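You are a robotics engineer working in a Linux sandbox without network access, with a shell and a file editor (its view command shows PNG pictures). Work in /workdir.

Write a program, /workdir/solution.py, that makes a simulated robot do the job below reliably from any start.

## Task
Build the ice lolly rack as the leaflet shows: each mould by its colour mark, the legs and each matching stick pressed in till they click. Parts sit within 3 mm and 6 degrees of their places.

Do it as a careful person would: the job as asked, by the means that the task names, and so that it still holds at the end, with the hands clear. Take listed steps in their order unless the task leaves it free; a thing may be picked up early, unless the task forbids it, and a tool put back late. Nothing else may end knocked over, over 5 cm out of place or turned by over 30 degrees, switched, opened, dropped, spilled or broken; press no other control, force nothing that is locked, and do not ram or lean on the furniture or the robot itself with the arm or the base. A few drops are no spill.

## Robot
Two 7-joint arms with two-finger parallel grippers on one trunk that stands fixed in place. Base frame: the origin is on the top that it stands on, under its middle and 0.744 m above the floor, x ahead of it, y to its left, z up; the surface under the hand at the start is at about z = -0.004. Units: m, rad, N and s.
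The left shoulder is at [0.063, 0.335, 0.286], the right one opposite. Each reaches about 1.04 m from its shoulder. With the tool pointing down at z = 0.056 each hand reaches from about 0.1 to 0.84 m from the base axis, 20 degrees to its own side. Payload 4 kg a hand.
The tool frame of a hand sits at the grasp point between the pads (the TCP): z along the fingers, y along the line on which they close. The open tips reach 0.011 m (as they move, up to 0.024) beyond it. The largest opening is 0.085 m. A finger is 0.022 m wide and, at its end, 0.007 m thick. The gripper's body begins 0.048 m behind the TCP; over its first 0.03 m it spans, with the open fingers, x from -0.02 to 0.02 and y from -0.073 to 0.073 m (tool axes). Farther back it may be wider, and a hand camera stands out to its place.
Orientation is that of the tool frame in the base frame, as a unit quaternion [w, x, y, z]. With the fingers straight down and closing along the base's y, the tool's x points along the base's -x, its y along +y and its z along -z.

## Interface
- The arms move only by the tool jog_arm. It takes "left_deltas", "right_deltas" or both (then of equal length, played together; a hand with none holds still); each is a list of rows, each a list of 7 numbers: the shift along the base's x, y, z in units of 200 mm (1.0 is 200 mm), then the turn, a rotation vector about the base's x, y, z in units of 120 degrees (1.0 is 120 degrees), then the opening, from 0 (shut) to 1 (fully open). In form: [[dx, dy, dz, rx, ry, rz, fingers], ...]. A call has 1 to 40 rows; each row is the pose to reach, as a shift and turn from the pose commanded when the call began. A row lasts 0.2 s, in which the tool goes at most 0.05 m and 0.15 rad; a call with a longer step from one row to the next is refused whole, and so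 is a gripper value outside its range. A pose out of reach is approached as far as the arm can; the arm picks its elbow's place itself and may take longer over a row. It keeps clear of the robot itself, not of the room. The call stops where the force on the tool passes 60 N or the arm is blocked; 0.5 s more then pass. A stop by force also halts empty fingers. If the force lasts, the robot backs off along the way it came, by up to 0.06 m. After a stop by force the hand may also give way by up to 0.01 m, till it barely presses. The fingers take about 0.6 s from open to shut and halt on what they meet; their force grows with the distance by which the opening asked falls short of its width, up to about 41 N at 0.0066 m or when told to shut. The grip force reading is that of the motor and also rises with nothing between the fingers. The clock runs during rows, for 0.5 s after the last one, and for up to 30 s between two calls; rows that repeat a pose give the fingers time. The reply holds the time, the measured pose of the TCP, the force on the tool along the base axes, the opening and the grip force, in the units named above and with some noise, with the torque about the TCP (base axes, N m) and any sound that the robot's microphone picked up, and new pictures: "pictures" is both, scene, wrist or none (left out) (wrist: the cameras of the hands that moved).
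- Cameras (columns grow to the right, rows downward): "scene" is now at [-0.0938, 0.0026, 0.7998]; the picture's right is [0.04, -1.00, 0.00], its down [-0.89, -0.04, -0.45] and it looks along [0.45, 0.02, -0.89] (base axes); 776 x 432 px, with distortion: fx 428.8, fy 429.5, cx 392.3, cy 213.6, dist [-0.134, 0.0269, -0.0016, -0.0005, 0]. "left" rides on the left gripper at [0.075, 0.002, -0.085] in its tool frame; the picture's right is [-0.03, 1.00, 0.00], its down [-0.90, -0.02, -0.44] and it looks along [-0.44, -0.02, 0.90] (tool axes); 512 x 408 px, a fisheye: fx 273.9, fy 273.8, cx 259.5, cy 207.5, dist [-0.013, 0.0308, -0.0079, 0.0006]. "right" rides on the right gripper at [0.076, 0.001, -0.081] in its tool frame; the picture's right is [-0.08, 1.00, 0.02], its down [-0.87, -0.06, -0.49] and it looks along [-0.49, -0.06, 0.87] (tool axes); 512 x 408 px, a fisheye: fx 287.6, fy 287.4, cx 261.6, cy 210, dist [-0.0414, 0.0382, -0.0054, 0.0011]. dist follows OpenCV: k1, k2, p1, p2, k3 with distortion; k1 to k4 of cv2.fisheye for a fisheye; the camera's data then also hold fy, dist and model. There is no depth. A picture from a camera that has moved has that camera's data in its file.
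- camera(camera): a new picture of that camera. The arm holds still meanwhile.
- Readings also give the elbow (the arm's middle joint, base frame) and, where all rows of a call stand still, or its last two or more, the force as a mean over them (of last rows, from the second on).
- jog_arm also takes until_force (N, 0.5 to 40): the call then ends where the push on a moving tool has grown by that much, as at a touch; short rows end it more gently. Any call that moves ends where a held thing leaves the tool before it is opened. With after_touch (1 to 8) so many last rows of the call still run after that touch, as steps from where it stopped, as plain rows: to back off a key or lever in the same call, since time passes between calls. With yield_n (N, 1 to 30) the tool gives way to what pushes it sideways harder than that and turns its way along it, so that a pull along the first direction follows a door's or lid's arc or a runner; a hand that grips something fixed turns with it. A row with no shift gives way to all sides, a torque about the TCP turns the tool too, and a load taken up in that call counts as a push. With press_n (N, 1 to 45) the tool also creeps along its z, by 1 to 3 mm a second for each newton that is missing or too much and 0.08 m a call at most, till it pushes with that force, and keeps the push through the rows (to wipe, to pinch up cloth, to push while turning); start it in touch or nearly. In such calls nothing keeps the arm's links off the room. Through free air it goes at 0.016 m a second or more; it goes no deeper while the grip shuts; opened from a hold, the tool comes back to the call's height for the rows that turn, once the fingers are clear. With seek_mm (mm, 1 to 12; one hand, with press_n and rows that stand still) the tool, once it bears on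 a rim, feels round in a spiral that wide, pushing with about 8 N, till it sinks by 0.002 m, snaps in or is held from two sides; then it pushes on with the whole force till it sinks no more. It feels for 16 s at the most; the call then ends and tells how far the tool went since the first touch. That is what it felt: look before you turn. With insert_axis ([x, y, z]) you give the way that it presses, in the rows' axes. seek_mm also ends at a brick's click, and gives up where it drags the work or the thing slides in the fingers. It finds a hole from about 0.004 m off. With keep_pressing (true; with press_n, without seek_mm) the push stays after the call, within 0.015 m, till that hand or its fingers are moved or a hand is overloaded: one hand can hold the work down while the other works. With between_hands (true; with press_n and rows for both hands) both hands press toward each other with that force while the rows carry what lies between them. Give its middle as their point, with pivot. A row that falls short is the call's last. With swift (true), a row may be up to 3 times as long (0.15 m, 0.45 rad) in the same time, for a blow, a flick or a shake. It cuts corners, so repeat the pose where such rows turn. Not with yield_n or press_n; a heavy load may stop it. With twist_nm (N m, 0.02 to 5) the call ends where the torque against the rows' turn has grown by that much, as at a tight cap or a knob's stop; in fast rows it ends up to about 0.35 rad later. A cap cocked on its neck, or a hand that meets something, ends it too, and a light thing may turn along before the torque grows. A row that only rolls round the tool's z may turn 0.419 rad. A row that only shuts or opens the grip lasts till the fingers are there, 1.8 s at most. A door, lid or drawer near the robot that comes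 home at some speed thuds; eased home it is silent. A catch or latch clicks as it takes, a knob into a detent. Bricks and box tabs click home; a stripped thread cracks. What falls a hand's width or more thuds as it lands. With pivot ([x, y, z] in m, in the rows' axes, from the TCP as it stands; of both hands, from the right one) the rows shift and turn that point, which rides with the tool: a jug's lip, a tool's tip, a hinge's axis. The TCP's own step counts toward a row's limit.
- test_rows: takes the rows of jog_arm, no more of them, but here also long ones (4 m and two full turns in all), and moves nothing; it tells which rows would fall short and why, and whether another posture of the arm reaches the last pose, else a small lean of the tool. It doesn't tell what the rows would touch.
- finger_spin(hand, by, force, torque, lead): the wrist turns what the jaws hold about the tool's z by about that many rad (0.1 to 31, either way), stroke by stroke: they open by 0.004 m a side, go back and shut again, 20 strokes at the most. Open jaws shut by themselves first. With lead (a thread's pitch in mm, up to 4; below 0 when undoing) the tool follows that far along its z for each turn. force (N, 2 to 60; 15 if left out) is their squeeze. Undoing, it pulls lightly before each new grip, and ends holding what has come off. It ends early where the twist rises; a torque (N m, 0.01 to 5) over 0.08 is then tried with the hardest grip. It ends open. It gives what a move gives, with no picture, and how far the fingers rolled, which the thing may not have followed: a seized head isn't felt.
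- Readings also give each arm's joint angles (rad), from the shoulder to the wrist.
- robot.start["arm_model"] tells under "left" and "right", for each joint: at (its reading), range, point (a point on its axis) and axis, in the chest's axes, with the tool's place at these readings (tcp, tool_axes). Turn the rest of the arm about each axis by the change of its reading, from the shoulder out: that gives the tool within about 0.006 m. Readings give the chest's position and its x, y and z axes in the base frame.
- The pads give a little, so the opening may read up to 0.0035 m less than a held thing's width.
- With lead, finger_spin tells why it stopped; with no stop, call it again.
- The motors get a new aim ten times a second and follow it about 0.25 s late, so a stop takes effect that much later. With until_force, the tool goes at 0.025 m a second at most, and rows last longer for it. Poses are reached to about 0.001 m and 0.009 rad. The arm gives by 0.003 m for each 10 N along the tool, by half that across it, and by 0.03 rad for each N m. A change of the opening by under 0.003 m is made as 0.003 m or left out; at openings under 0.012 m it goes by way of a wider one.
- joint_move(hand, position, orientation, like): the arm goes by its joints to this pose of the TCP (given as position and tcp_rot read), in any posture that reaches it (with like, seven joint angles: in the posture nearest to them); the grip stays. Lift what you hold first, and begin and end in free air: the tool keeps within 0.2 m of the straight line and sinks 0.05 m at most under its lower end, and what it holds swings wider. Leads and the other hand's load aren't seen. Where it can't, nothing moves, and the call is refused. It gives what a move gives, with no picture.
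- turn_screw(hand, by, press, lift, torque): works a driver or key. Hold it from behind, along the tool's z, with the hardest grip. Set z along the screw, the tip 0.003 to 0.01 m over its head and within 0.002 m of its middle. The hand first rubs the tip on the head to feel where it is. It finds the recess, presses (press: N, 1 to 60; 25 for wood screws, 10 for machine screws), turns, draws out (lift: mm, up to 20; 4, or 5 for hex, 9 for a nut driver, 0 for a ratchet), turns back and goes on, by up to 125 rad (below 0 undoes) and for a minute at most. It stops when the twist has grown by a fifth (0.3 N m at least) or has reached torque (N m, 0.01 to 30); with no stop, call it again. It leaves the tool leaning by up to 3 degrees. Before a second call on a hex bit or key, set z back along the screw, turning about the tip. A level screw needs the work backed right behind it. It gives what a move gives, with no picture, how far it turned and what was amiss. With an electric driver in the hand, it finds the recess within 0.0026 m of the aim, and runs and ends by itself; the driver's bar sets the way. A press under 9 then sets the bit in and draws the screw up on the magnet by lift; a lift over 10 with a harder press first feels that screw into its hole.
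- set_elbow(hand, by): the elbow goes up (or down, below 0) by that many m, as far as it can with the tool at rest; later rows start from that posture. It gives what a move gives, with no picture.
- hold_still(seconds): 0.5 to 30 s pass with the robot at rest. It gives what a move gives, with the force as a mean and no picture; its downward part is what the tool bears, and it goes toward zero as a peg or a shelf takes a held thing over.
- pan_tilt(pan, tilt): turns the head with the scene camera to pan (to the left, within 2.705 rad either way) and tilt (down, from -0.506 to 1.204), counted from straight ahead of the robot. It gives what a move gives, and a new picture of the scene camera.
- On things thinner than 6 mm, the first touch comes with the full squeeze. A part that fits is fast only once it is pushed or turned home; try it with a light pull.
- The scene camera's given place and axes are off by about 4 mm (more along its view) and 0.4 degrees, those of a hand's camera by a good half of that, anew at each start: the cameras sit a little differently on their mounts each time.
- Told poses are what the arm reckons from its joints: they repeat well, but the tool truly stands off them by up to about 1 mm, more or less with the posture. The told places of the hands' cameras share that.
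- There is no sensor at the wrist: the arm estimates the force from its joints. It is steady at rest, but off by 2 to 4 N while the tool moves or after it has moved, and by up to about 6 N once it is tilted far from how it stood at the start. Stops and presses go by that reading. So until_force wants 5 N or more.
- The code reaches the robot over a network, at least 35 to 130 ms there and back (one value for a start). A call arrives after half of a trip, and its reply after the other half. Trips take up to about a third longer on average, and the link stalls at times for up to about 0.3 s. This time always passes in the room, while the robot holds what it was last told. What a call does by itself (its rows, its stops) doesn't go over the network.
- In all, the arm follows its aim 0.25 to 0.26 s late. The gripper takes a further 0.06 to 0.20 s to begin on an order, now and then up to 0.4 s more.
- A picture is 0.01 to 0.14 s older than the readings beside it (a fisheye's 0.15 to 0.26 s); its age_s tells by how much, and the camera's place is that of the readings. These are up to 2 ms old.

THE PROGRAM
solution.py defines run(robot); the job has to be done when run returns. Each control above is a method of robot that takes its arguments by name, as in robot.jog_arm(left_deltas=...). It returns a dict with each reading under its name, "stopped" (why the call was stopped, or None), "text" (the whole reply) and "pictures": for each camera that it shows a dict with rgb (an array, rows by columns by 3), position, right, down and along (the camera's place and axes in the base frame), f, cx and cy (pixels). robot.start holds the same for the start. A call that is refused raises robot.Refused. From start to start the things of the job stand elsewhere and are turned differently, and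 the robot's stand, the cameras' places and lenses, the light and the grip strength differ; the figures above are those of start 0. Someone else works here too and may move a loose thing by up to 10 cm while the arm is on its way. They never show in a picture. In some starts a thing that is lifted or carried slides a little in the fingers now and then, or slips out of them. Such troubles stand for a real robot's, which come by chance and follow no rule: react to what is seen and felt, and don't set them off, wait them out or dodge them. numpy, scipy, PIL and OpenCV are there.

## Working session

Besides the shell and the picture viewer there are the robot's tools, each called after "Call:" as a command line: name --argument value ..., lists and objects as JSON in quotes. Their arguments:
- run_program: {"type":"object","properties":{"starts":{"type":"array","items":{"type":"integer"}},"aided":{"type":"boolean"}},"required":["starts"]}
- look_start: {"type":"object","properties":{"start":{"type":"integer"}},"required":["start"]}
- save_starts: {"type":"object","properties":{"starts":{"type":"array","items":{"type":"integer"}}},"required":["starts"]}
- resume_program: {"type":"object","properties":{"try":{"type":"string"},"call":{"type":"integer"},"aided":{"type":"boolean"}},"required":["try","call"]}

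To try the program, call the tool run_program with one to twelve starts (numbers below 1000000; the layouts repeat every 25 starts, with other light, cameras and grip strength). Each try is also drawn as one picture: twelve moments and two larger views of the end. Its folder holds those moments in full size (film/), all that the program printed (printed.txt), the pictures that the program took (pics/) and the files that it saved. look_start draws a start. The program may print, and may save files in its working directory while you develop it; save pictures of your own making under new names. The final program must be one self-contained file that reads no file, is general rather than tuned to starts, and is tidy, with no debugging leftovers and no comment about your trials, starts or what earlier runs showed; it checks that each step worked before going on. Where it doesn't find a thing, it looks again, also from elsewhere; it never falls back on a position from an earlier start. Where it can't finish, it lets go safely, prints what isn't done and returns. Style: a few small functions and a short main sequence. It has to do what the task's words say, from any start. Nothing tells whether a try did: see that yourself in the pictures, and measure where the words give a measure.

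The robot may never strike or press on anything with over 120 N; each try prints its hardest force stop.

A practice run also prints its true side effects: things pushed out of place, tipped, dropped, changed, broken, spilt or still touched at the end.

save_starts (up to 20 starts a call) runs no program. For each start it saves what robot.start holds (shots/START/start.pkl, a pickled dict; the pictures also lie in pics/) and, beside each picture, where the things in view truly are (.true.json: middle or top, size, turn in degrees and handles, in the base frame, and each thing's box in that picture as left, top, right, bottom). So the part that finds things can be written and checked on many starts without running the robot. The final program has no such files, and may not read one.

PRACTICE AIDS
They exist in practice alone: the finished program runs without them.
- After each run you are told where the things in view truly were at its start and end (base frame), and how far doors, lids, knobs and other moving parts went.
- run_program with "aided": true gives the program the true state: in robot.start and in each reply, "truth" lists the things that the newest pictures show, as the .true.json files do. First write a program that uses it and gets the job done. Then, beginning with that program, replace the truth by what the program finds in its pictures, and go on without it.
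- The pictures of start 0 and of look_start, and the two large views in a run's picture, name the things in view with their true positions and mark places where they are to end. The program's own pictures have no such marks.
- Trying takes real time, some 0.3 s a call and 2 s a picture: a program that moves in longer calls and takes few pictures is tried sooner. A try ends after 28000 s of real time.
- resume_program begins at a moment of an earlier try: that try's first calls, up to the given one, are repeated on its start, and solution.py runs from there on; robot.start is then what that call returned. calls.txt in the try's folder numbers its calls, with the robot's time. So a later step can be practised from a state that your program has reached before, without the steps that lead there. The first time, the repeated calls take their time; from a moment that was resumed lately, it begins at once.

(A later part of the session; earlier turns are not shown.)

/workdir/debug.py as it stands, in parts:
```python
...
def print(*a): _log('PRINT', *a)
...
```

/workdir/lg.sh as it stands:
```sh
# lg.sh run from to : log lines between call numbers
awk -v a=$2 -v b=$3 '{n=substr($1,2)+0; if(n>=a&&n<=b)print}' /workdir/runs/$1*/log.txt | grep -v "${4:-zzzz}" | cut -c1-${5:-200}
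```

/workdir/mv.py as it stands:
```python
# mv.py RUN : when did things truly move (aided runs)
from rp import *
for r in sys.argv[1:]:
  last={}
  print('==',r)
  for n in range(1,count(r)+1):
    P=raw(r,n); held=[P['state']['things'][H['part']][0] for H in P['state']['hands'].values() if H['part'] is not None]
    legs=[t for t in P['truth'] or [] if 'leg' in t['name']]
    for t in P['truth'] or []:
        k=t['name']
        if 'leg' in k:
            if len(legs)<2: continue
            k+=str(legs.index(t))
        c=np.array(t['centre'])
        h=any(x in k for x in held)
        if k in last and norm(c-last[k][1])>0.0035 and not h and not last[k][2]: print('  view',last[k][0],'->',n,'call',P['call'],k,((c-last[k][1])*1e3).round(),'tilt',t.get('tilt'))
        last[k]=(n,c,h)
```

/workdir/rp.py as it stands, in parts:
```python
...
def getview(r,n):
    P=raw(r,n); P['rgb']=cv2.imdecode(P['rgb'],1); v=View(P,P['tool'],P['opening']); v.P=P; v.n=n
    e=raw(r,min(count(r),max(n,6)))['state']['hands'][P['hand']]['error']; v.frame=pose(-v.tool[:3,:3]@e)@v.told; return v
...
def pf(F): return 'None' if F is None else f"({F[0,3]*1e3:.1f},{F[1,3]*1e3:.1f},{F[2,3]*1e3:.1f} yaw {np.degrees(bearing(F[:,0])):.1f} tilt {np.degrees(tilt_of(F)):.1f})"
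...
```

View /workdir/v/a.png

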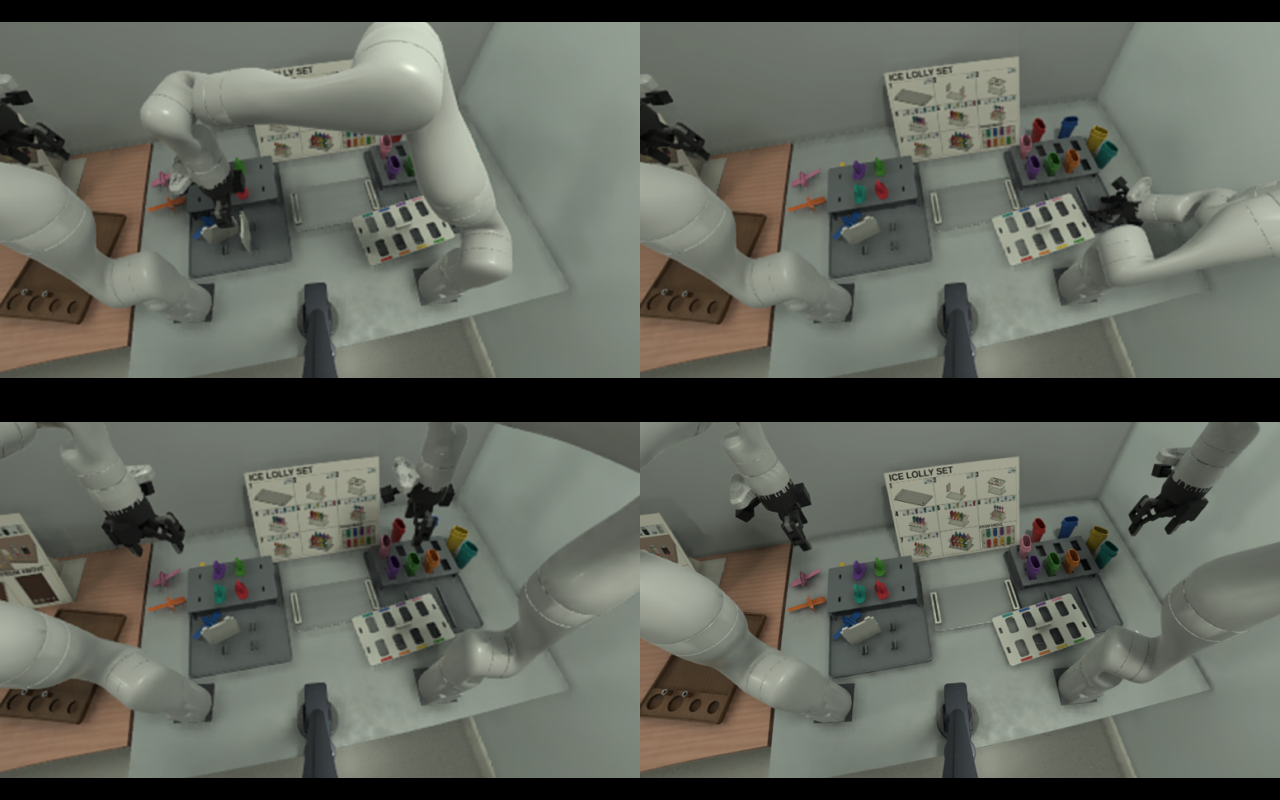

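View /workdir/v/m.png

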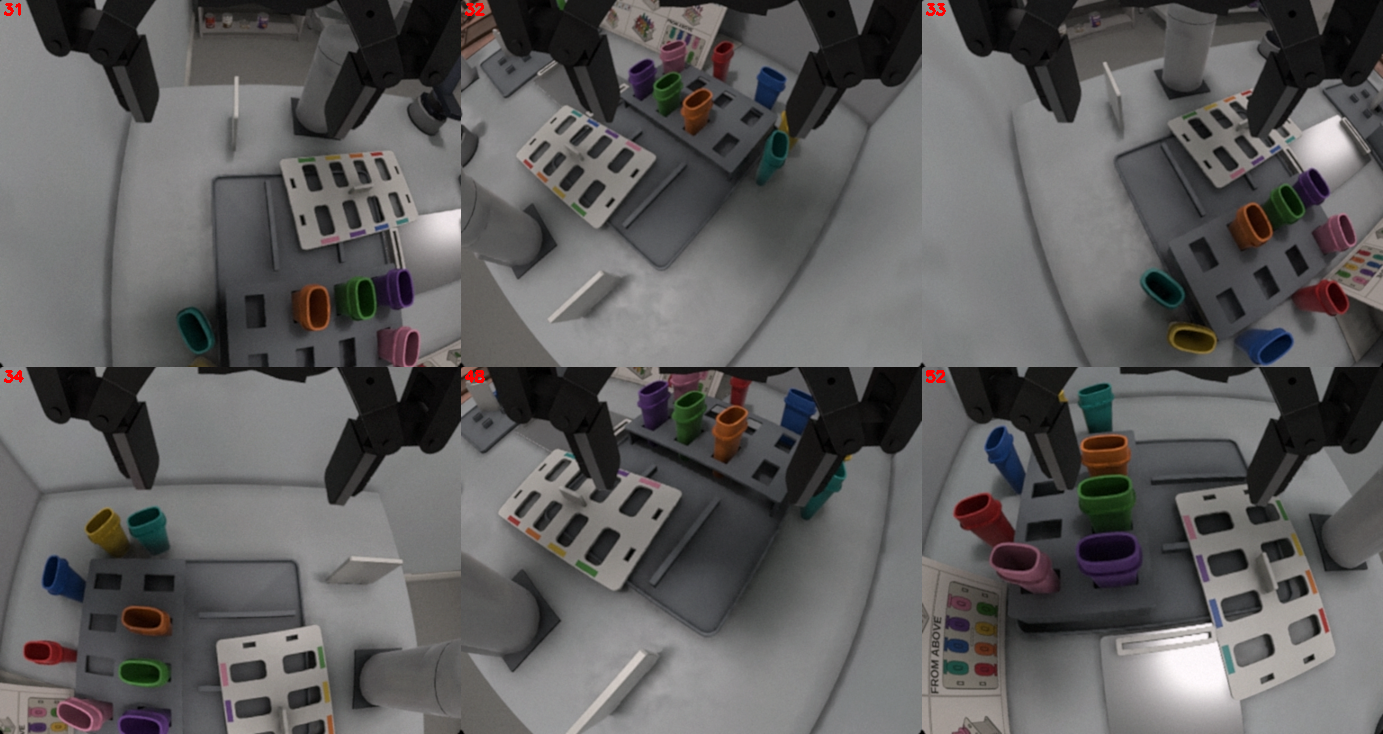

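```bash
cd /workdir; sh lg.sh 028_start308 115 290 "joint_move|ELBOW|view" 190 | cut -c1-190 | head -110
```

```text
[115 240]    left {'press_n': 18} pos [0.3536, -0.0207, 0.0928] F [-4.6, 6.4, 18.1] open 0.0065 heard snap None
[116 242]    left {'press_n': 1} pos [0.3536, -0.0207, 0.0928] F [-1.3, 2.1, 0.2] open 0.0065 heard None None
[119 247] MAKE_ROOM leg
[119 247]   grip pink mould right (482.6,21.9,113.4 yaw 33.9 tilt 179.7) w 27.2 cost 0.10 crowd 0.00 out [0. 0.] 0 seat at [ -0.  -0. -15.] 0.1s
[119 247]   grip pink mould right (482.6,21.9,113.4 yaw 33.9 tilt 179.7) w 27.2 cost 0.10 crowd 0.00 out [0. 0.] 0 seat at [ -0.  -0. -15.] 0.1s
[119 247]   grip green mould right (396.4,-95.8,117.7 yaw 1.9 tilt 179.9) w 27.2 cost 0.15 crowd 0.00 out [0. 0.] 0 seat at [  0.   0. -15.] 0.1s
[119 247]   grip green mould right (396.4,-95.8,117.7 yaw 1.9 tilt 179.9) w 27.2 cost 0.15 crowd 0.00 out [0. 0.] 0 seat at [  0.   0. -15.] 0.1s
[119 247]   grip pink stick left (291.7,305.9,36.3 yaw -0.4 tilt 167.4) w 14.7 cost 1.80 crowd 0.09 out [-52.  30.] 0 pass at [ -0. -10. -55.] 6.2s
[119 247]   grip pink stick left (291.7,305.9,36.3 yaw -0.4 tilt 167.4) w 14.7 cost 1.80 crowd 0.09 out [-52.  30.] 0 pass at [ -0. -10. -55.] 5.2s
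[119 247]   grip orange stick left (425.4,283.1,110.0 yaw 21.2 tilt 179.0) w 10.9 cost 0.13 crowd 0.01 out [0. 0.] 0 seat at [-0.  0. 12.] 0.1s
[119 247]   grip orange stick left (425.4,283.1,110.0 yaw 21.2 tilt 179.0) w 10.9 cost 0.13 crowd 0.01 out [0. 0.] 0 seat at [-0.  0. 12.] 0.1s
[119 247] BUILD_IN leg
[119 247]   grip leg left (261.0,468.6,89.9 yaw 88.3 tilt 180.0) w 6.3 cost 0.13 crowd 0.00 out [0. 0.] 0 seat at [ -0.  -0. -27.] 0.1s
[122 259]    joint_move left [0.204, -0.201, 0.665, 2.021, 0.129, 1.281, 0.374] -> [-0.531, -0.136, 0.065, 2.007, 0.012, 1.271, 0.553] [-0.2  0.1 -0.1] None
[124 261]   view 21 left (260.7,468.5,211.5 yaw 2.2 tilt 179.8)
[129 268]   view 22 left (260.4,468.5,212.1 yaw 88.2 tilt 179.7)
[129 268]   fit inspect leg sup 0.79 seen 94 moved [-0.1 -0.4 -0. ] [0. 0. 0.] err [-0.2  0.2  0.1] dyaw 0.3 truetilt 0 age 0
[129 268]   grip leg left (260.8,468.2,89.9 yaw 88.3 tilt 180.0) w 6.3 cost 0.13 crowd 0.00 out [0. 0.] 0 seat at [ -0.  -0. -27.] 0.0s
[132 276]    left {'until_force': 8} pos [0.2613, 0.4678, 0.1072] F [2.3, 0.7, 1.1] open 0.0161 heard None None
[133 280]    left {'until_force': 6} pos [0.2608, 0.468, 0.0899] F [1.8, -0.9, 2.2] open 0.0161 heard None None
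[133 280]   feel left 0.2
[134 282]   grasped leg 0.0065 expected 0.0063
[136 285] LINE_UP left
[140 292]   view 23 left (312.9,238.8,135.0 yaw 1.6 tilt 179.7)
[140 292]   fit line_up base sup 0.82 seen 328 moved [0.4 0.9 0. ] [0. 0. 0.] 
[141 293]    SHORT left want (343.7,218.6,135.1 yaw 1.4 tilt 179.8) got (341.6,221.3,134.3 yaw 1.2 tilt 178.6) [-0.061, 0.328, -0.55, 2.189, 0.286, 0.712, -0.709] ["left joints allow a turn 
[143 295]    SHORT left want (359.8,223.0,144.3 yaw 1.4 tilt 163.0) got (361.8,220.2,145.1 yaw 1.8 tilt 163.5) [-0.161, 0.518, -0.574, 1.904, 0.155, 1.056, -0.517] ["left joints allow a turn
[145 299]    left {'until_force': 6} pos [0.3596, 0.2234, 0.134] F [0.2, -0.6, 1.6] open 0.0065 heard None TOUCH
[146 300]    left {'until_force': 6} pos [0.3596, 0.2234, 0.134] F [0.2, -0.6, 1.5] open 0.0065 heard None TOUCH
[146 300]   feel left 28.7
[147 302]    rub 2.3
[148 303]    rub 2.4
[149 304]    rub 2.3
[150 305]    rub 2.1
[151 306]    rub 2.1
[152 308]    rub -0.2
[153 309]    left {'until_force': 6} pos [0.3599, 0.2151, 0.1282] F [0.9, 0.6, 0.7] open 0.0065 heard None None
[153 309]   feel left 0.3
[154 311]    left {'until_force': 12} pos [0.3513, 0.2145, 0.1271] F [1.4, 0.5, 7.9] open 0.0065 heard None None
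[155 313]    left {'until_force': 12} pos [0.3568, 0.2152, 0.1233] F [0.3, 0.7, 7.7] open 0.0065 heard None None
[156 316]    left {'until_force': 12} pos [0.352, 0.2148, 0.1226] F [0.5, 2.4, 0.1] open 0.0065 heard None TOUCH
[157 318]    left {'press_n': 18} pos [0.3579, 0.2144, 0.1174] F [5.8, 2.5, 17.6] open 0.0068 heard None None
[158 321]    left {'press_n': 30} pos [0.3577, 0.2141, 0.1173] F [3.0, 3.3, 30.0] open 0.0068 heard None None
[159 323]    left {'press_n': 45} pos [0.3575, 0.2136, 0.1171] F [-0.1, 4.6, 42.7] open 0.0068 heard None None
[160 326]    left {'press_n': 1} pos [0.3522, 0.2151, 0.1175] F [2.3, 0.2, 0.4] open 0.0065 heard None None
[162 329] PRINT the leg did not go home; trying again
[163 330] BUILD_IN leg
[163 330]   grip leg left (343.8,218.6,90.4 yaw 1.4 tilt 180.0) w 6.3 cost 0.08 crowd 0.00 out [0. 0.] 0 seat at [ -0.  -0. -27.] 0.0s
[167 337]   view 24 left (343.3,218.0,212.0 yaw -84.4 tilt 179.8)
[172 344]   view 25 left (343.7,219.3,211.2 yaw 1.4 tilt 179.9)
[172 344]   fit inspect leg sup 0.42 seen 94 moved [-4.8  2.6  0.5] [ 0.   0.  -4.6] err [ 9.   3.2 -7.9] dyaw -5.2 truetilt 12 age 0
[177 352]   view 26 left (311.8,167.5,212.1 yaw -121.8 tilt 180.0)
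[182 360]   view 27 left (403.6,210.6,211.4 yaw -7.2 tilt 179.9)
[187 368]   view 28 left (325.6,275.9,211.6 yaw 107.5 tilt 179.8)
[187 368]   recognise leg  sup 0.39 seen 94 (277.1,93.1,86.4 yaw -88.8 tilt 0.0) err [-71.9 114.1  -7.8] dyaw 0.2 truetilt 0 age 0 0.2s
[187 368]   recognise leg FALLEN sup 0.30 seen 142 (416.5,271.5,11.7 yaw -176.4 tilt 164.7) err [ 90.   43.7 -13.5] dyaw 1.6 truetilt 12 age 0 6.1s
[193 385]   view 29 left (356.8,279.6,211.9 yaw -93.9 tilt 179.7)
[197 391]   view 30 left (479.3,335.6,212.2 yaw -36.8 tilt 179.9)
[201 397]   view 31 left (497.1,468.3,211.5 yaw 20.5 tilt 180.0)
[205 402]   view 32 left (395.8,556.2,211.7 yaw 77.8 tilt 179.8)
[209 408]   view 33 left (266.6,518.2,211.7 yaw 135.1 tilt 179.9)
[216 421]   view 34 right (375.0,-339.1,212.0 yaw -86.0 tilt 179.7)
[220 426]   view 35 right (488.9,-288.3,211.6 yaw -29.2 tilt 179.8)
[223 432]    joint_move right [0.161, 0.405, -0.349, 1.398, 0.143, 1.36, -0.019] -> [0.379, 0.386, -0.016, 1.4, 0.009, 1.361, 0.105] [-0.   0.1 -0.3] None
[225 434]   view 36 right (489.1,-154.3,211.8 yaw 28.5 tilt 179.8)
[228 439]    joint_move right [0.449, 0.255, -0.284, 1.599, 0.08, 1.295, 0.747] -> [0.642, 0.241, -0.03, 1.606, 0.012, 1.292, 0.815] [ 0.1  0.  -0.4] None
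[230 441]   view 37 right (376.8,-81.5,211.7 yaw 85.9 tilt 179.8)
[234 447]   view 38 right (254.5,-136.3,211.4 yaw 142.8 tilt 179.9)
[234 447]   recognise leg  sup 0.42 seen 94 (339.4,218.8,97.7 yaw 0.8 tilt 0.0) err [ 9.4  0.8 -4.5] dyaw -1.2 truetilt 12 age 0 1.7s
[234 447]   recognise leg FALLEN sup 0.60 seen 148 (245.7,-204.0,89.3 yaw -179.0 tilt 30.1) err [-103.2 -202.7    0.4] dyaw -0.0 truetilt 0 age 0 62.4s
[234 447]   grip leg left (237.5,-204.7,88.5 yaw -169.0 tilt 144.9) w 6.3 cost 5.11 crowd 3.29 out [0. 0.] 0 seat at [  0.  -0. -24.] 0.3s
[243 500]    left {'until_force': 8} pos [0.2377, -0.1964, 0.1049] F [0.5, -0.8, -1.1] open 0.0161 heard None None
[244 504]    left {'until_force': 6} pos [0.2377, -0.2042, 0.0879] F [1.2, 0.3, -0.6] open 0.0161 heard None None
[244 504]   feel left 0.8
[246 508] PRINT the fingers missed the leg; trying again
[247 510] BUILD_IN leg
[247 510]   grip leg left (237.5,-204.7,88.5 yaw -169.0 tilt 144.9) w 6.3 cost 5.61 crowd 3.29 out [0. 0.] 0 seat at [  0.  -0. -24.] 0.3s
[251 518]   view 39 left (245.8,-203.6,211.5 yaw -86.5 tilt 179.7)
[255 526]    joint_move left [1.007, 0.689, -0.518, 0.967, 0.321, 1.552, 1.595] -> [1.22, 0.639, -0.026, 0.979, 0.014, 1.52, 1.778] [-0.1 -0.2 -0.2] None
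[257 527]   view 40 left (245.8,-203.9,211.5 yaw -172.5 tilt 179.8)
[257 527]   fit inspect leg sup 0.16 seen 94 moved [-1.  -3.6 -0.3] [ 0.   0.  -1.3] err [-104.7 -206.3    0.1] dyaw -1.3 truetilt 0 age 0
[263 540]   view 41 right (288.6,-251.1,212.1 yaw -77.7 tilt 179.9)
[268 548]   view 42 right (293.8,-167.8,211.7 yaw 36.8 tilt 179.8)
[273 556]   view 43 right (215.3,-148.5,212.0 yaw 151.6 tilt 179.8)
[273 556]   recognise leg  sup 0.23 seen 94 (323.4,-132.1,88.2 yaw -86.8 tilt 0.0) err [ -25.6 -111.1   -6. ] dyaw 2.2 truetilt 0 age 0 0.2s
[273 556]   recognise leg FALLEN sup 0.49 seen 136 (269.5,-270.6,96.1 yaw 1.4 tilt 15.0) err [ -79.6 -239.5    3.2] dyaw 0.4 truetilt 0 age 0 5.7s
[273 556]   grip leg right (277.6,-267.3,95.7 yaw 5.4 tilt 159.3) w 6.3 cost 4.51 crowd 3.34 out [0. 0.] 0 seat at [  0.   0. -24.] 0.1s
[278 576]    right {'until_force': 8} pos [0.2774, -0.2718, 0.1134] F [-0.4, -2.0, -1.6] open 0.0161 heard None None
[279 580]    right {'until_force': 6} pos [0.2771, -0.267, 0.0959] F [0.5, -2.3, -1.4] open 0.0161 heard None None
[279 580]   feel left 0.6
[281 583] PRINT the fingers missed the leg; trying again
[282 585] BUILD_IN leg
[282 585]   grip leg right (277.6,-267.3,95.7 yaw 5.4 tilt 159.3) w 6.3 cost 5.01 crowd 3.34 out [0. 0.] 0 seat at [  0.   0. -24.] 0.1s
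[286 592]   view 44 right (292.0,-263.4,212.0 yaw 89.5 tilt 179.7)
```

```bash
cd /workdir && python rp.py 028_start308 1.0 3 20 23 24 25 26 27 leg; python - <<'E'
from rp import *
for n in (19,20,22,23,24):
    v=getview('028_start308',n); print(n, pf(v.tool), [(t['centre'],t.get('tilt'),t.get('turn',t.get('yaw'))) for t in v.P['truth'] if 'leg' in t['name']])
E
```

```text
19 (301.2,371.2,211.9 yaw -39.4 tilt 179.8) [([0.261, 0.468, 0.054], 0, -2.0), ([0.263, 0.364, 0.054], 0, -130.0)]
20 (322.6,1.8,136.3 yaw 1.0 tilt 170.5) [([0.261, 0.468, 0.054], 0, -2.0), ([0.319, 0.002, 0.098], 0, -89.0)]
22 (260.4,468.5,212.1 yaw 88.2 tilt 179.7) [([0.261, 0.468, 0.054], 0, -2.0), ([0.349, -0.021, 0.055], 0, -89.0)]
23 (312.9,238.8,135.0 yaw 1.6 tilt 179.7) [([0.304, 0.239, 0.072], 7, -88.0), ([0.349, -0.021, 0.055], 0, -89.0)]
24 (343.3,218.0,212.0 yaw -84.4 tilt 179.8) [([0.33, 0.218, 0.063], 12, -88.0), ([0.349, -0.021, 0.055], 0, -89.0)]
```

View /workdir/v/m.png

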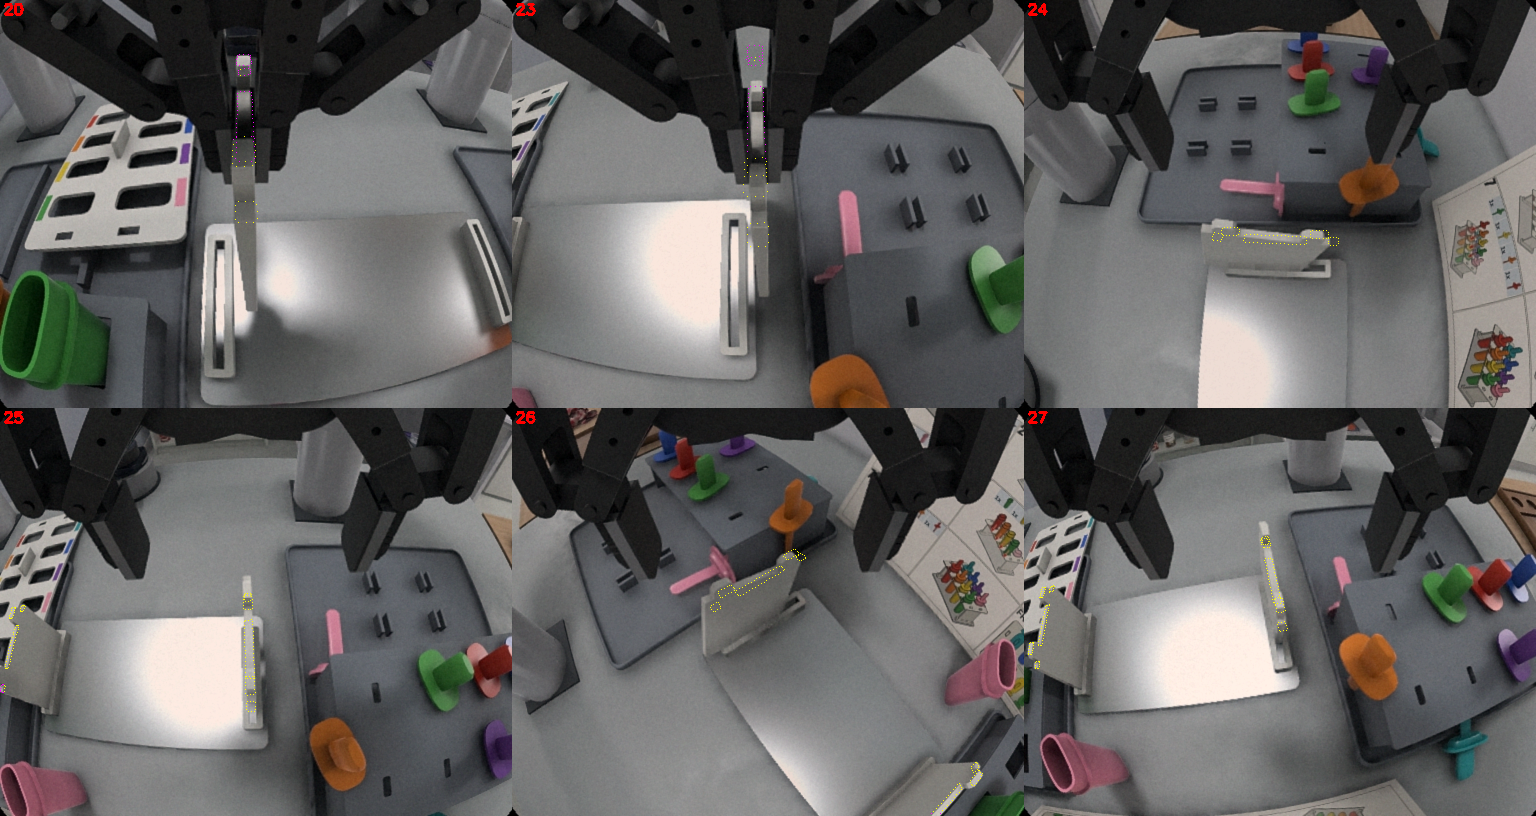

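```bash
cd /workdir; python mv.py 028_start323 | head -40; sh lg.sh 028_start323 150 330 "joint_move|ELBOW|view|rub|SHORT|until_force.*None None" 170 | cut -c1-170 | head -80
```

```text
== 028_start323
  view 25 -> 28 call 185 rack leg0 [1. 6. 0.] tilt 0
  view 20 -> 36 call 238 pink stick [205. 396.   2.] tilt 106
  view 80 -> 81 call 588 red stick [  6. -32.   0.] tilt 0
  view 80 -> 81 call 588 orange stick [  5. -34.   0.] tilt 0
  view 80 -> 81 call 588 yellow stick [  9. -33.   0.] tilt 0
  view 80 -> 81 call 588 green stick [  8. -33.   0.] tilt 0
  view 72 -> 86 call 629 purple stick [  7. -32.   0.] tilt 0
  view 92 -> 93 call 696 red stick [ 0. -4.  0.] tilt 0
  view 92 -> 93 call 696 orange stick [ 0. -4.  0.] tilt 0
  view 92 -> 93 call 696 yellow stick [ 0. -5.  0.] tilt 0
  view 92 -> 93 call 696 green stick [ 0. -5.  0.] tilt 0
  view 86 -> 96 call 737 purple stick [  -4. -328.   43.] tilt 0
[152 318]   view 23 left (535.9,422.7,210.1 yaw -83.0 tilt 179.8)
[157 326]   view 24 left (533.0,511.4,210.5 yaw 31.5 tilt 179.9)
[160 332]    joint_move left [-0.03, 0.463, 0.585, 1.339, -0.251, 1.412, -0.881] -> [-0.386, 0.431, 0.009, 1.326, -0.003, 1.381, -1.091] [-0.1  0.3 -0.2] None
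[163 336]   view 25 left (484.4,515.8,210.4 yaw 145.9 tilt 179.8)
[163 336]   recognise pink stick  sup 0.57 seen 148 (535.7,498.2,8.3 yaw -168.5 tilt 106.8) err [204.7 396.3   1.4] dyaw 8.5 truetilt 79 age 4 0.5s
[163 336]   grip orange stick left (438.7,153.5,103.4 yaw 3.9 tilt 179.4) w 10.4 cost 0.18 crowd 0.02 out [0. 0.] 0 seat at [ 0.  0. 12.] 0.0s
[163 336]   grip orange stick left (438.7,153.5,103.4 yaw 3.9 tilt 179.4) w 10.4 cost 0.18 crowd 0.02 out [0. 0.] 0 seat at [ 0.  0. 12.] 0.0s
[164 338] BUILD_IN leg
[164 338]   grip leg left (238.8,272.3,86.6 yaw 62.0 tilt 150.8) w 6.0 cost 0.74 crowd 0.00 out [0. 0.] 0 seat at [  0.   0. -22.] 0.0s
[168 346]   view 26 left (282.3,240.8,210.3 yaw -27.8 tilt 179.6)
[173 354]   view 27 left (282.6,240.6,210.8 yaw 58.4 tilt 179.9)
[173 354]   fit inspect leg sup 0.75 seen 92 moved [-1.9  0.2 -2. ] [ 0.   0.  -0.9] err [-0.7  0.9 -0. ] dyaw 0.1 truetilt 0 age 0
[173 354]   grip leg left (237.1,272.4,84.7 yaw 61.1 tilt 150.8) w 6.0 cost 0.74 crowd 0.00 out [0. 0.] 0 seat at [  0.  -0. -22.] 0.1s
[177 364]    left {'until_force': 8} pos [0.237, 0.2728, 0.1028] F [1.0, 1.6, 0.9] open 0.0157 heard None None
[178 369]    left {'until_force': 6} pos [0.2375, 0.2722, 0.0841] F [-0.2, 0.3, 1.0] open 0.0157 heard None None
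[178 369]   feel left 0.8
[179 370]   grasped leg 0.0061 expected 0.006
[180 372]    left {} pos [0.2372, 0.273, 0.1546] F [0.3, -0.6, -1.4] open 0.0 heard None the held thing left the tool
[180 372] PRINT the leg slipped out of the fingers; trying again
[181 374] BUILD_IN leg
[181 374]   grip leg left (231.4,262.5,152.7 yaw 61.0 tilt 179.9) w 6.0 cost 0.24 crowd 0.00 out [0. 0.] 0 seat at [  0.   0. -27.] 0.0s
[185 381]   view 28 left (282.5,240.8,210.5 yaw -25.0 tilt 179.9)
[190 388]   view 29 left (282.3,240.7,210.2 yaw 61.2 tilt 179.8)
[190 388]   fit inspect leg sup 0.11 seen 92 moved [ 1.2 -1.4 -0. ] [ 0.   0.  -5.4] err [-0.5 -5.9 70.4] dyaw -4.3 truetilt 0 age 0
[196 399]   view 30 left (239.8,174.1,210.2 yaw -134.1 tilt 179.9)
[201 407]   view 31 left (287.5,242.3,210.3 yaw -19.3 tilt 179.7)
[206 415]   view 32 left (301.5,316.4,209.8 yaw 94.8 tilt 180.0)
[206 415]   recognise leg  sup 0.58 seen 92 (232.9,268.4,85.3 yaw 59.9 tilt 0.0) err [-0.1  1.4 -0.3] dyaw -0.1 truetilt 0 age 0 0.2s
[206 415]   recognise leg FALLEN sup 0.75 seen 38 (363.9,321.1,8.1 yaw -86.0 tilt 102.2) err [167.6  56.4 -32. ] dyaw 34.0 truetilt 0 age 0 5.8s
[206 415]   grip leg NONE
[206 415] PRINT there is no room to take the leg; trying again
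[207 423] BUILD_IN leg
[207 423]   grip leg NONE
[212 434]   view 33 left (344.2,264.3,210.3 yaw -109.2 tilt 179.8)
[217 442]   view 34 left (423.3,326.6,210.2 yaw 5.3 tilt 179.6)
[222 450]   view 35 left (334.1,373.1,210.2 yaw 119.6 tilt 179.7)
[222 450]   recognise leg  sup 0.71 seen 92 (233.0,267.5,85.3 yaw 60.0 tilt 0.0) err [-0.   0.5 -0.3] dyaw -0.0 truetilt 0 age 0 0.2s
[222 450]   grip leg right (233.0,267.5,81.9 yaw 60.0 tilt 180.0) w 6.0 cost 0.78 crowd 0.00 out [0. 0.] 0 seat at [ -0.  -0. -27.] 0.1s
[228 464]    joint_move right [1.15, 0.874, -0.51, 0.597, 0.389, 1.73, -0.382] -> [1.279, 0.84, -0.026, 0.597, 0.017, 1.712, -0.243] [-0.5  0.3 -0.2] None
[231 473]    right {'until_force': 8} pos [0.2332, 0.2677, 0.1] F [-0.2, -0.7, 2.4] open 0.016 heard None None
[232 477]    right {'until_force': 6} pos [0.2332, 0.2673, 0.0818] F [1.3, -0.6, 2.4] open 0.016 heard None None
[232 477]   feel left 0.3
[233 479]   grasped leg 0.0061 expected 0.006
[235 482] LINE_UP right
[238 487]   view 36 right (282.3,67.5,128.8 yaw 2.1 tilt 179.8)
[238 487]   fit line_up base sup 0.78 seen 397 moved [0.2 0.6 0. ] [0.  0.  0.1] err [0.3 1.2 2.1] dyaw -0.6 truetilt 0 age 0
[241 496]    right {'until_force': 6} pos [0.328, 0.0524, 0.1061] F [-0.1, -0.8, 2.6] open 0.0061 heard None TOUCH
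[242 498]    right {'until_force': 6} pos [0.3279, 0.0521, 0.1062] F [-0.7, -0.9, 2.8] open 0.0061 heard None TOUCH
[242 498]   feel left 7.4
[243 499]    rub 2.1
[244 500]    rub 2.2
[245 502]    rub 2.2
[246 503]    rub 2.2
[247 504]    rub 0.2
[248 505]    right {'until_force': 6} pos [0.3291, 0.0459, 0.0998] F [-0.8, 0.2, 1.7] open 0.0061 heard None None
[248 505]   feel left 0.7
[249 508]    right {'until_force': 12} pos [0.3203, 0.0459, 0.0965] F [1.9, 0.4, -0.1] open 0.0061 heard None None
[250 509]    right {'until_force': 12} pos [0.326, 0.0467, 0.0962] F [-2.8, -0.3, 0.9] open 0.0061 heard None None
[251 512]    right {'until_force': 12} pos [0.3143, 0.0458, 0.0899] F [-2.7, 0.6, 0.8] open 0.0061 heard None None
[252 515]    right {'press_n': 18} pos [0.3136, 0.0464, 0.0828] F [-7.3, -3.1, 17.1] open 0.0061 heard snap None
[253 517]    right {'press_n': 1} pos [0.3138, 0.0464, 0.0828] F [-4.2, 1.3, 0.4] open 0.0061 heard None None
[255 520]    SHORT right want (313.7,46.4,142.8 yaw 2.5 tilt 179.9) got (316.1,45.5,144.4 yaw 2.5 tilt 179.8) [1.098, 0.522, 0.187, 1.731, -0.115, 0.899, -0.82] ["right j
[257 523] MAKE_ROOM plate
[257 523]   grip pink mould right (463.6,-212.4,105.2 yaw 29.0 tilt 179.9) w 26.1 cost 0.07 crowd 0.00 out [0. 0.] 0 seat at [ -0.   0. -14.] 0.0s
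[257 523]   grip pink mould right (463.6,-212.4,105.2 yaw 29.0 tilt 179.9) w 26.1 cost 0.07 crowd 0.00 out [0. 0.] 0 seat at [ -0.   0. -14.] 0.0s
[257 523]   grip orange stick left (438.7,153.5,103.4 yaw 3.9 tilt 179.4) w 10.4 cost 0.18 crowd 0.02 out [0. 0.] 0 seat at [ 0.  0. 12.] 0.0s
[257 523]   grip orange stick left (438.7,153.5,103.4 yaw 3.9 tilt 179.4) w 10.4 cost 0.18 crowd 0.02 out [0. 0.] 0 seat at [ 0.  0. 12.] 0.0s
[257 523] BUILD_IN plate
[257 523] FIND_RACK
[260 529]   view 37 right (340.5,-122.2,210.3 yaw -67.6 tilt 179.9)
[265 537]   view 38 right (359.4,-22.9,210.0 yaw 47.0 tilt 179.9)
[270 545]   view 39 right (261.4,-47.8,210.2 yaw 161.6 tilt 179.7)
[270 545]   fit find_rack base sup 0.62 seen 371 moved [-0.5 -1.8  0. ] [ 0.   0.  -0.2] err [-1.2 -0.6  2.1] dyaw 0.2 truetilt 0 age 1
[270 545]   grip plate right (234.8,-471.2,40.3 yaw 80.1 tilt 166.8) w 6.0 cost 0.63 crowd 0.17 out [0. 0.] 0 seat at [0. 0. 6.] 0.0s
[274 555]    joint_move right [0.021, -0.195, 0.56, 2.032, 0.105, 1.278, 0.424] -> [-0.569, -0.148, 0.08, 2.018, 0.01, 1.272, 0.572] [-0.4 -0.3  0.1] None
[276 557]   view 40 right (250.2,-475.6,210.6 yaw -4.2 tilt 179.8)
[281 564]   view 41 right (249.2,-475.4,210.0 yaw 81.4 tilt 179.9)
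[281 564]   fit inspect plate sup 0.93 seen 728 moved [-0.1 -0.1  2. ] [ 0.2  0.3 -0.5] err [ 0.4  1.1 -0. ] dyaw -0.3 truetilt 3 age 0
[281 564]   grip plate right (234.7,-471.4,42.3 yaw 79.5 tilt 166.6) w 6.0 cost 0.62 crowd 0.17 out [0. 0.] 0 seat at [ 0. -0.  6.] 0.0s
[284 574]    right {'until_force': 8} pos [0.2352, -0.4728, 0.0604] F [0.0, -0.5, 2.4] open 0.0163 heard None None
```

```bash
cd /workdir && sh lg.sh 028_start323 555 700 "joint_move|ELBOW|rub|until_force.*None None" 170 | cut -c1-170 | head -75; echo ...; sh lg.sh 028_start323 872 900 "joint_move|ELBOW|rub|until_force.*None None" 170 | cut -c1-170 | head -20
```

```text
[555 1087]    left {'press_n': 1} pos [0.3521, 0.0132, 0.1464] F [1.6, -1.5, 1.1] open 0.0104 heard None None
[558 1091] BUILD_IN blue stick
[558 1091]   grip blue stick left (364.0,391.2,20.3 yaw 95.0 tilt 167.4) w 72.7 cost 3.10 crowd 0.03 out [0. 0.] 0 carry at [-10. -20. -23.] 0.5s
[562 1099]   view 79 left (380.8,410.6,209.4 yaw 11.5 tilt 179.9)
[567 1106]   view 80 left (381.1,410.1,210.3 yaw 98.0 tilt 179.7)
[567 1106]   fit inspect blue stick sup 0.66 seen 146 moved [-0.5 -0.8 -0.5] [-0.6  0.8 -0.1] err [-1.7  0.9 -0.3] dyaw 0.4 truetilt 106 age 7
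[567 1106]   grip blue stick left (363.7,390.5,19.8 yaw -85.1 tilt 167.4) w 72.6 cost 3.10 crowd 0.01 out [0. 0.] 0 carry at [-10. -20. -22.] 0.5s
[573 1125]    left {'until_force': 8} pos [0.3636, 0.3909, 0.0376] F [0.4, 0.5, 0.5] open 0.0851 heard None None
[574 1129]    left {'until_force': 6} pos [0.3635, 0.3904, 0.0197] F [0.1, 1.6, -1.2] open 0.0851 heard None None
[574 1129]   feel left 0.2
[575 1131]   grasped blue stick 0.0403 expected 0.0726
[576 1133]    left {'until_force': 10} pos [0.3635, 0.3905, 0.0334] F [0.5, 1.5, -0.8] open 0.0403 heard None None
[578 1137] LAY_DOWN left
[581 1142]    left {'until_force': 8} pos [0.2938, 0.4597, 0.0445] F [-1.1, 0.7, 0.9] open 0.0403 heard None None
[582 1146]    left {'until_force': 6} pos [0.294, 0.4596, 0.0267] F [0.0, 1.2, -1.4] open 0.0403 heard None None
[582 1146]   feel left 0.4
[588 1155]   view 81 left (333.0,421.6,210.2 yaw -70.3 tilt 179.8)
[593 1163]   view 82 left (355.7,519.6,210.3 yaw 44.8 tilt 179.9)
[598 1171]   view 83 left (256.9,498.9,210.5 yaw 159.3 tilt 179.7)
[598 1171]   recognise blue stick  sup 0.65 seen 142 (285.6,468.1,8.2 yaw 160.3 tilt 105.9) err [-91.8  55.6  -0.9] dyaw 35.3 truetilt 106 age 10 0.5s
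[598 1171]   grip blue stick left (271.7,430.0,35.5 yaw 69.9 tilt 167.4) w 14.1 cost 0.44 crowd 0.00 out [0. 0.] 0 pass at [  0.  -9. -45.] 0.2s
[603 1181]   view 84 left (285.5,468.6,210.3 yaw -9.6 tilt 179.7)
[608 1188]   view 85 left (285.3,467.7,210.0 yaw 76.6 tilt 179.9)
[608 1188]   fit inspect blue stick sup 0.70 seen 145 moved [-0.3  1.3 -0.5] [ 3.1 -1.6 -0.2] err [-92.2  56.8  -2. ] dyaw 35.0 truetilt 106 age 12
[608 1188]   grip blue stick left (272.9,436.0,30.6 yaw 69.6 tilt 167.4) w 14.1 cost 0.35 crowd 0.00 out [0. 0.] 0 pass at [  0.  -9. -40.] 0.2s
[611 1199]    left {'until_force': 8} pos [0.2731, 0.4362, 0.0486] F [0.9, 0.1, 1.1] open 0.024 heard None None
[612 1204]    left {'until_force': 6} pos [0.2732, 0.4361, 0.0311] F [0.0, -0.6, 0.3] open 0.024 heard None None
[612 1204]   feel left 0.5
[613 1205]   grasped blue stick 0.0136 expected 0.0141
[614 1208]    left {'until_force': 10} pos [0.2726, 0.436, 0.0452] F [0.5, 1.3, -0.8] open 0.0136 heard None None
[616 1211] HAND_OVER
[621 1222]    joint_move left [0.609, 0.539, -0.606, 1.15, 0.297, 1.536, -0.211] -> [0.922, 0.473, -0.03, 1.164, 0.019, 1.508, -0.002] [-0.1  0.1  0.5] None
[623 1226]    joint_move left [0.918, 0.468, -0.031, 1.175, 0.016, 1.496, 0.0] -> [0.927, 0.267, -0.044, 1.531, 0.077, 0.953, -0.002] [-0.3  0.4 -0.1] None
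[624 1228]    joint_move left [0.927, 0.267, -0.044, 1.531, 0.077, 0.953, -0.002] -> [1.065, 0.159, 0.113, 1.881, 0.154, 0.323, -0.038] [-0.1  0.6 -0.4] None
[625 1231]    joint_move left [1.065, 0.159, 0.113, 1.881, 0.154, 0.323, -0.038] -> [1.033, 0.232, 0.106, 2.155, -0.033, -0.415, 0.206] [ 0.1 -0.1 -0.2] None
[626 1234]    joint_move left [1.033, 0.232, 0.106, 2.155, -0.033, -0.415, 0.206] -> [0.881, 0.534, -0.017, 2.264, 0.058, -1.225, 0.239] [ 0.4  0.1 -0.1] None
[626 1234]   grip blue stick right (433.0,-195.0,424.4 yaw 35.5 tilt 165.6) w 10.4 cost 0.11 crowd 0.01 out [0. 0.] 0 seat at [-0. -0. 12.] 0.0s
[629 1238]   view 86 right (433.1,-194.9,494.6 yaw 35.3 tilt 165.8)
[629 1238]   fit take_over blue stick sup 0.62 seen 72 moved [1.  1.4 0.3] [-0.   0.1 -0.2] err [ 0.4 -0.   1. ] dyaw -1.7 truetilt 15 age 0
[629 1238]   grip blue stick right (434.1,-193.6,424.8 yaw 35.3 tilt 165.7) w 10.4 cost 0.11 crowd 0.00 out [0. 0.] 0 seat at [ 0. -0. 12.] 0.0s
[632 1244]    right {'until_force': 8} pos [0.4343, -0.1936, 0.443] F [0.8, -1.1, 3.7] open 0.0203 heard None None
[633 1248]    right {'until_force': 6} pos [0.4346, -0.1936, 0.425] F [0.9, -0.4, 3.4] open 0.0203 heard None None
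[633 1248]   feel left 0.6
[634 1250]   grasped blue stick 0.0104 expected 0.0104
[637 1256]    joint_move left [0.885, 0.536, -0.017, 2.265, 0.049, -1.232, 0.244] -> [0.963, 0.234, 0.026, 2.159, -0.075, -0.429, 0.258] [0.2 0.4 0.4] None
[638 1259]    joint_move left [0.963, 0.234, 0.026, 2.159, -0.075, -0.429, 0.258] -> [1.087, 0.157, 0.145, 1.887, 0.122, 0.311, -0.005] [ 0.2 -0.2  0.2] None
[639 1261]    joint_move left [1.087, 0.157, 0.145, 1.887, 0.122, 0.311, -0.005] -> [0.998, 0.265, 0.054, 1.532, 0.033, 0.953, 0.03] [ 0.3  0.3 -0.1] None
[640 1264]    joint_move left [0.998, 0.265, 0.054, 1.532, 0.033, 0.953, 0.03] -> [0.941, 0.469, 0.014, 1.168, -0.009, 1.503, 0.019] [ 0.8 -0.1  0.4] None
[640 1264] LINE_UP right
[645 1274]    joint_move right [0.634, 0.272, -0.3, 1.578, 0.08, 1.299, -0.918] -> [0.841, 0.255, -0.026, 1.587, 0.003, 1.297, -0.84] [-0.3  0.3 -0.5] None
[647 1276]   view 87 right (326.0,-18.0,245.3 yaw 1.6 tilt 179.6)
[647 1276]   fit line_up blue stick sup 0.64 seen 34 moved [-0.5  0.2  1.7] [ 0.  -0.4 -0. ] err [1.4 0.4 2.8] dyaw -0.4 truetilt 0 age 0
[647 1276]   fit line_up blue mould sup 0.83 seen 48 moved [-0.9  0.7  0. ] [ 0.   0.  -0.1] err [-0.1  1.3  1.8] dyaw -0.4 truetilt 0 age 0
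[649 1280]    right {'until_force': 8} pos [0.3558, -0.0384, 0.1897] F [0.0, -2.0, 2.2] open 0.0104 heard None None
[650 1283]    right {'until_force': 6} pos [0.3564, -0.0387, 0.1757] F [0.1, -1.1, 1.7] open 0.0104 heard None TOUCH
[651 1284]    right {'until_force': 6} pos [0.3564, -0.0387, 0.1757] F [-0.6, -1.1, 2.0] open 0.0104 heard None TOUCH
[651 1284]   feel left 39.8
[652 1286]    right {'press_n': 18} pos [0.3567, -0.0381, 0.1757] F [-2.7, -3.7, 18.6] open 0.0104 heard None None
[653 1289]    right {'press_n': 30} pos [0.3579, -0.0385, 0.1608] F [-1.4, -4.5, 22.6] open 0.0104 heard None None
[654 1292]    right {'press_n': 45} pos [0.3578, -0.0384, 0.1489] F [-6.8, -9.7, 44.3] open 0.0104 heard snap None
[655 1294]    right {'press_n': 1} pos [0.3561, -0.0384, 0.1523] F [0.4, -3.1, 1.4] open 0.0104 heard None None
[658 1298] BUILD_IN purple stick
[658 1298]   grip purple stick left (355.5,270.1,103.7 yaw 2.5 tilt 179.8) w 10.4 cost 0.13 crowd 0.01 out [0. 0.] 0 seat at [-0. -0. 12.] 0.0s
[664 1309]   view 88 left (355.3,270.4,210.0 yaw -83.7 tilt 179.9)
[669 1316]   view 89 left (355.2,270.4,210.6 yaw 2.3 tilt 180.0)
[669 1316]   fit inspect purple stick sup 0.00 seen 65 moved [0. 0. 0.] [0. 0. 0.] err [-6.5 32.9 -1.5] dyaw 1.5 truetilt 0 age 2
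[674 1324]   view 90 left (329.4,216.5,210.3 yaw -116.0 tilt 179.9)
[679 1332]   view 91 left (415.2,268.4,210.1 yaw -1.6 tilt 179.8)
[684 1340]   view 92 left (331.7,324.9,210.1 yaw 112.8 tilt 179.9)
[684 1340]   recognise purple stick  sup 0.62 seen 74 (362.3,237.9,67.5 yaw 0.2 tilt 1.2) err [ 0.3  1.2 -2. ] dyaw -0.8 truetilt 0 age 5 0.3s
[684 1340]   grip purple stick left (362.1,240.2,103.1 yaw 0.2 tilt 174.2) w 10.4 cost 3.53 crowd 2.80 out [0. 0.] 0 seat at [-0.  0. 12.] 0.2s
[689 1354]    left {'until_force': 8} pos [0.3621, 0.2397, 0.1206] F [0.3, -0.6, 0.1] open 0.0203 heard None None
[690 1358]    left {'until_force': 6} pos [0.3618, 0.2399, 0.1025] F [0.1, 1.8, 0.1] open 0.0203 heard None None
[690 1358]   feel left 0.7
[691 1360]   grasped purple stick 0.0104 expected 0.0104
...
[876 1715]   view 113 left (487.6,316.1,210.5 yaw -16.1 tilt 179.7)
[881 1723]   view 114 left (422.1,392.8,210.1 yaw 98.3 tilt 179.8)
[881 1723]   recognise yellow stick  sup 0.62 seen 71 (439.8,294.6,67.6 yaw -0.9 tilt 1.3) err [-0.2  0.8 -1.9] dyaw -0.9 truetilt 0 age 0 0.3s
[881 1723]   grip yellow stick NONE
[881 1723] PRINT there is no room to take the yellow stick; trying again
[882 1725] BUILD_IN yellow stick
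[882 1725]   grip yellow stick NONE
[887 1735]   view 115 left (416.4,239.3,210.6 yaw -112.8 tilt 179.9)
[892 1743]   view 116 left (499.4,296.3,209.7 yaw 1.9 tilt 179.9)
[897 1751]   view 117 left (413.3,348.1,209.8 yaw 116.5 tilt 179.7)
[897 1751]   recognise yellow stick  sup 0.57 seen 74 (440.0,294.7,68.5 yaw -0.7 tilt 2.4) err [ 0.1  1.1 -1. ] dyaw -0.7 truetilt 0 age 0 0.3s
[897 1751]   grip yellow stick NONE
[897 1751] PRINT there is no room to take the yellow stick; trying again
[898 1753] BUILD_IN yellow stick
[898 1753]   grip yellow stick NONE
```

```bash
cd /workdir; python rp.py 028_start323 1.0 3 79 80 81 "blue stick" stand
```

```text
(no output)
```

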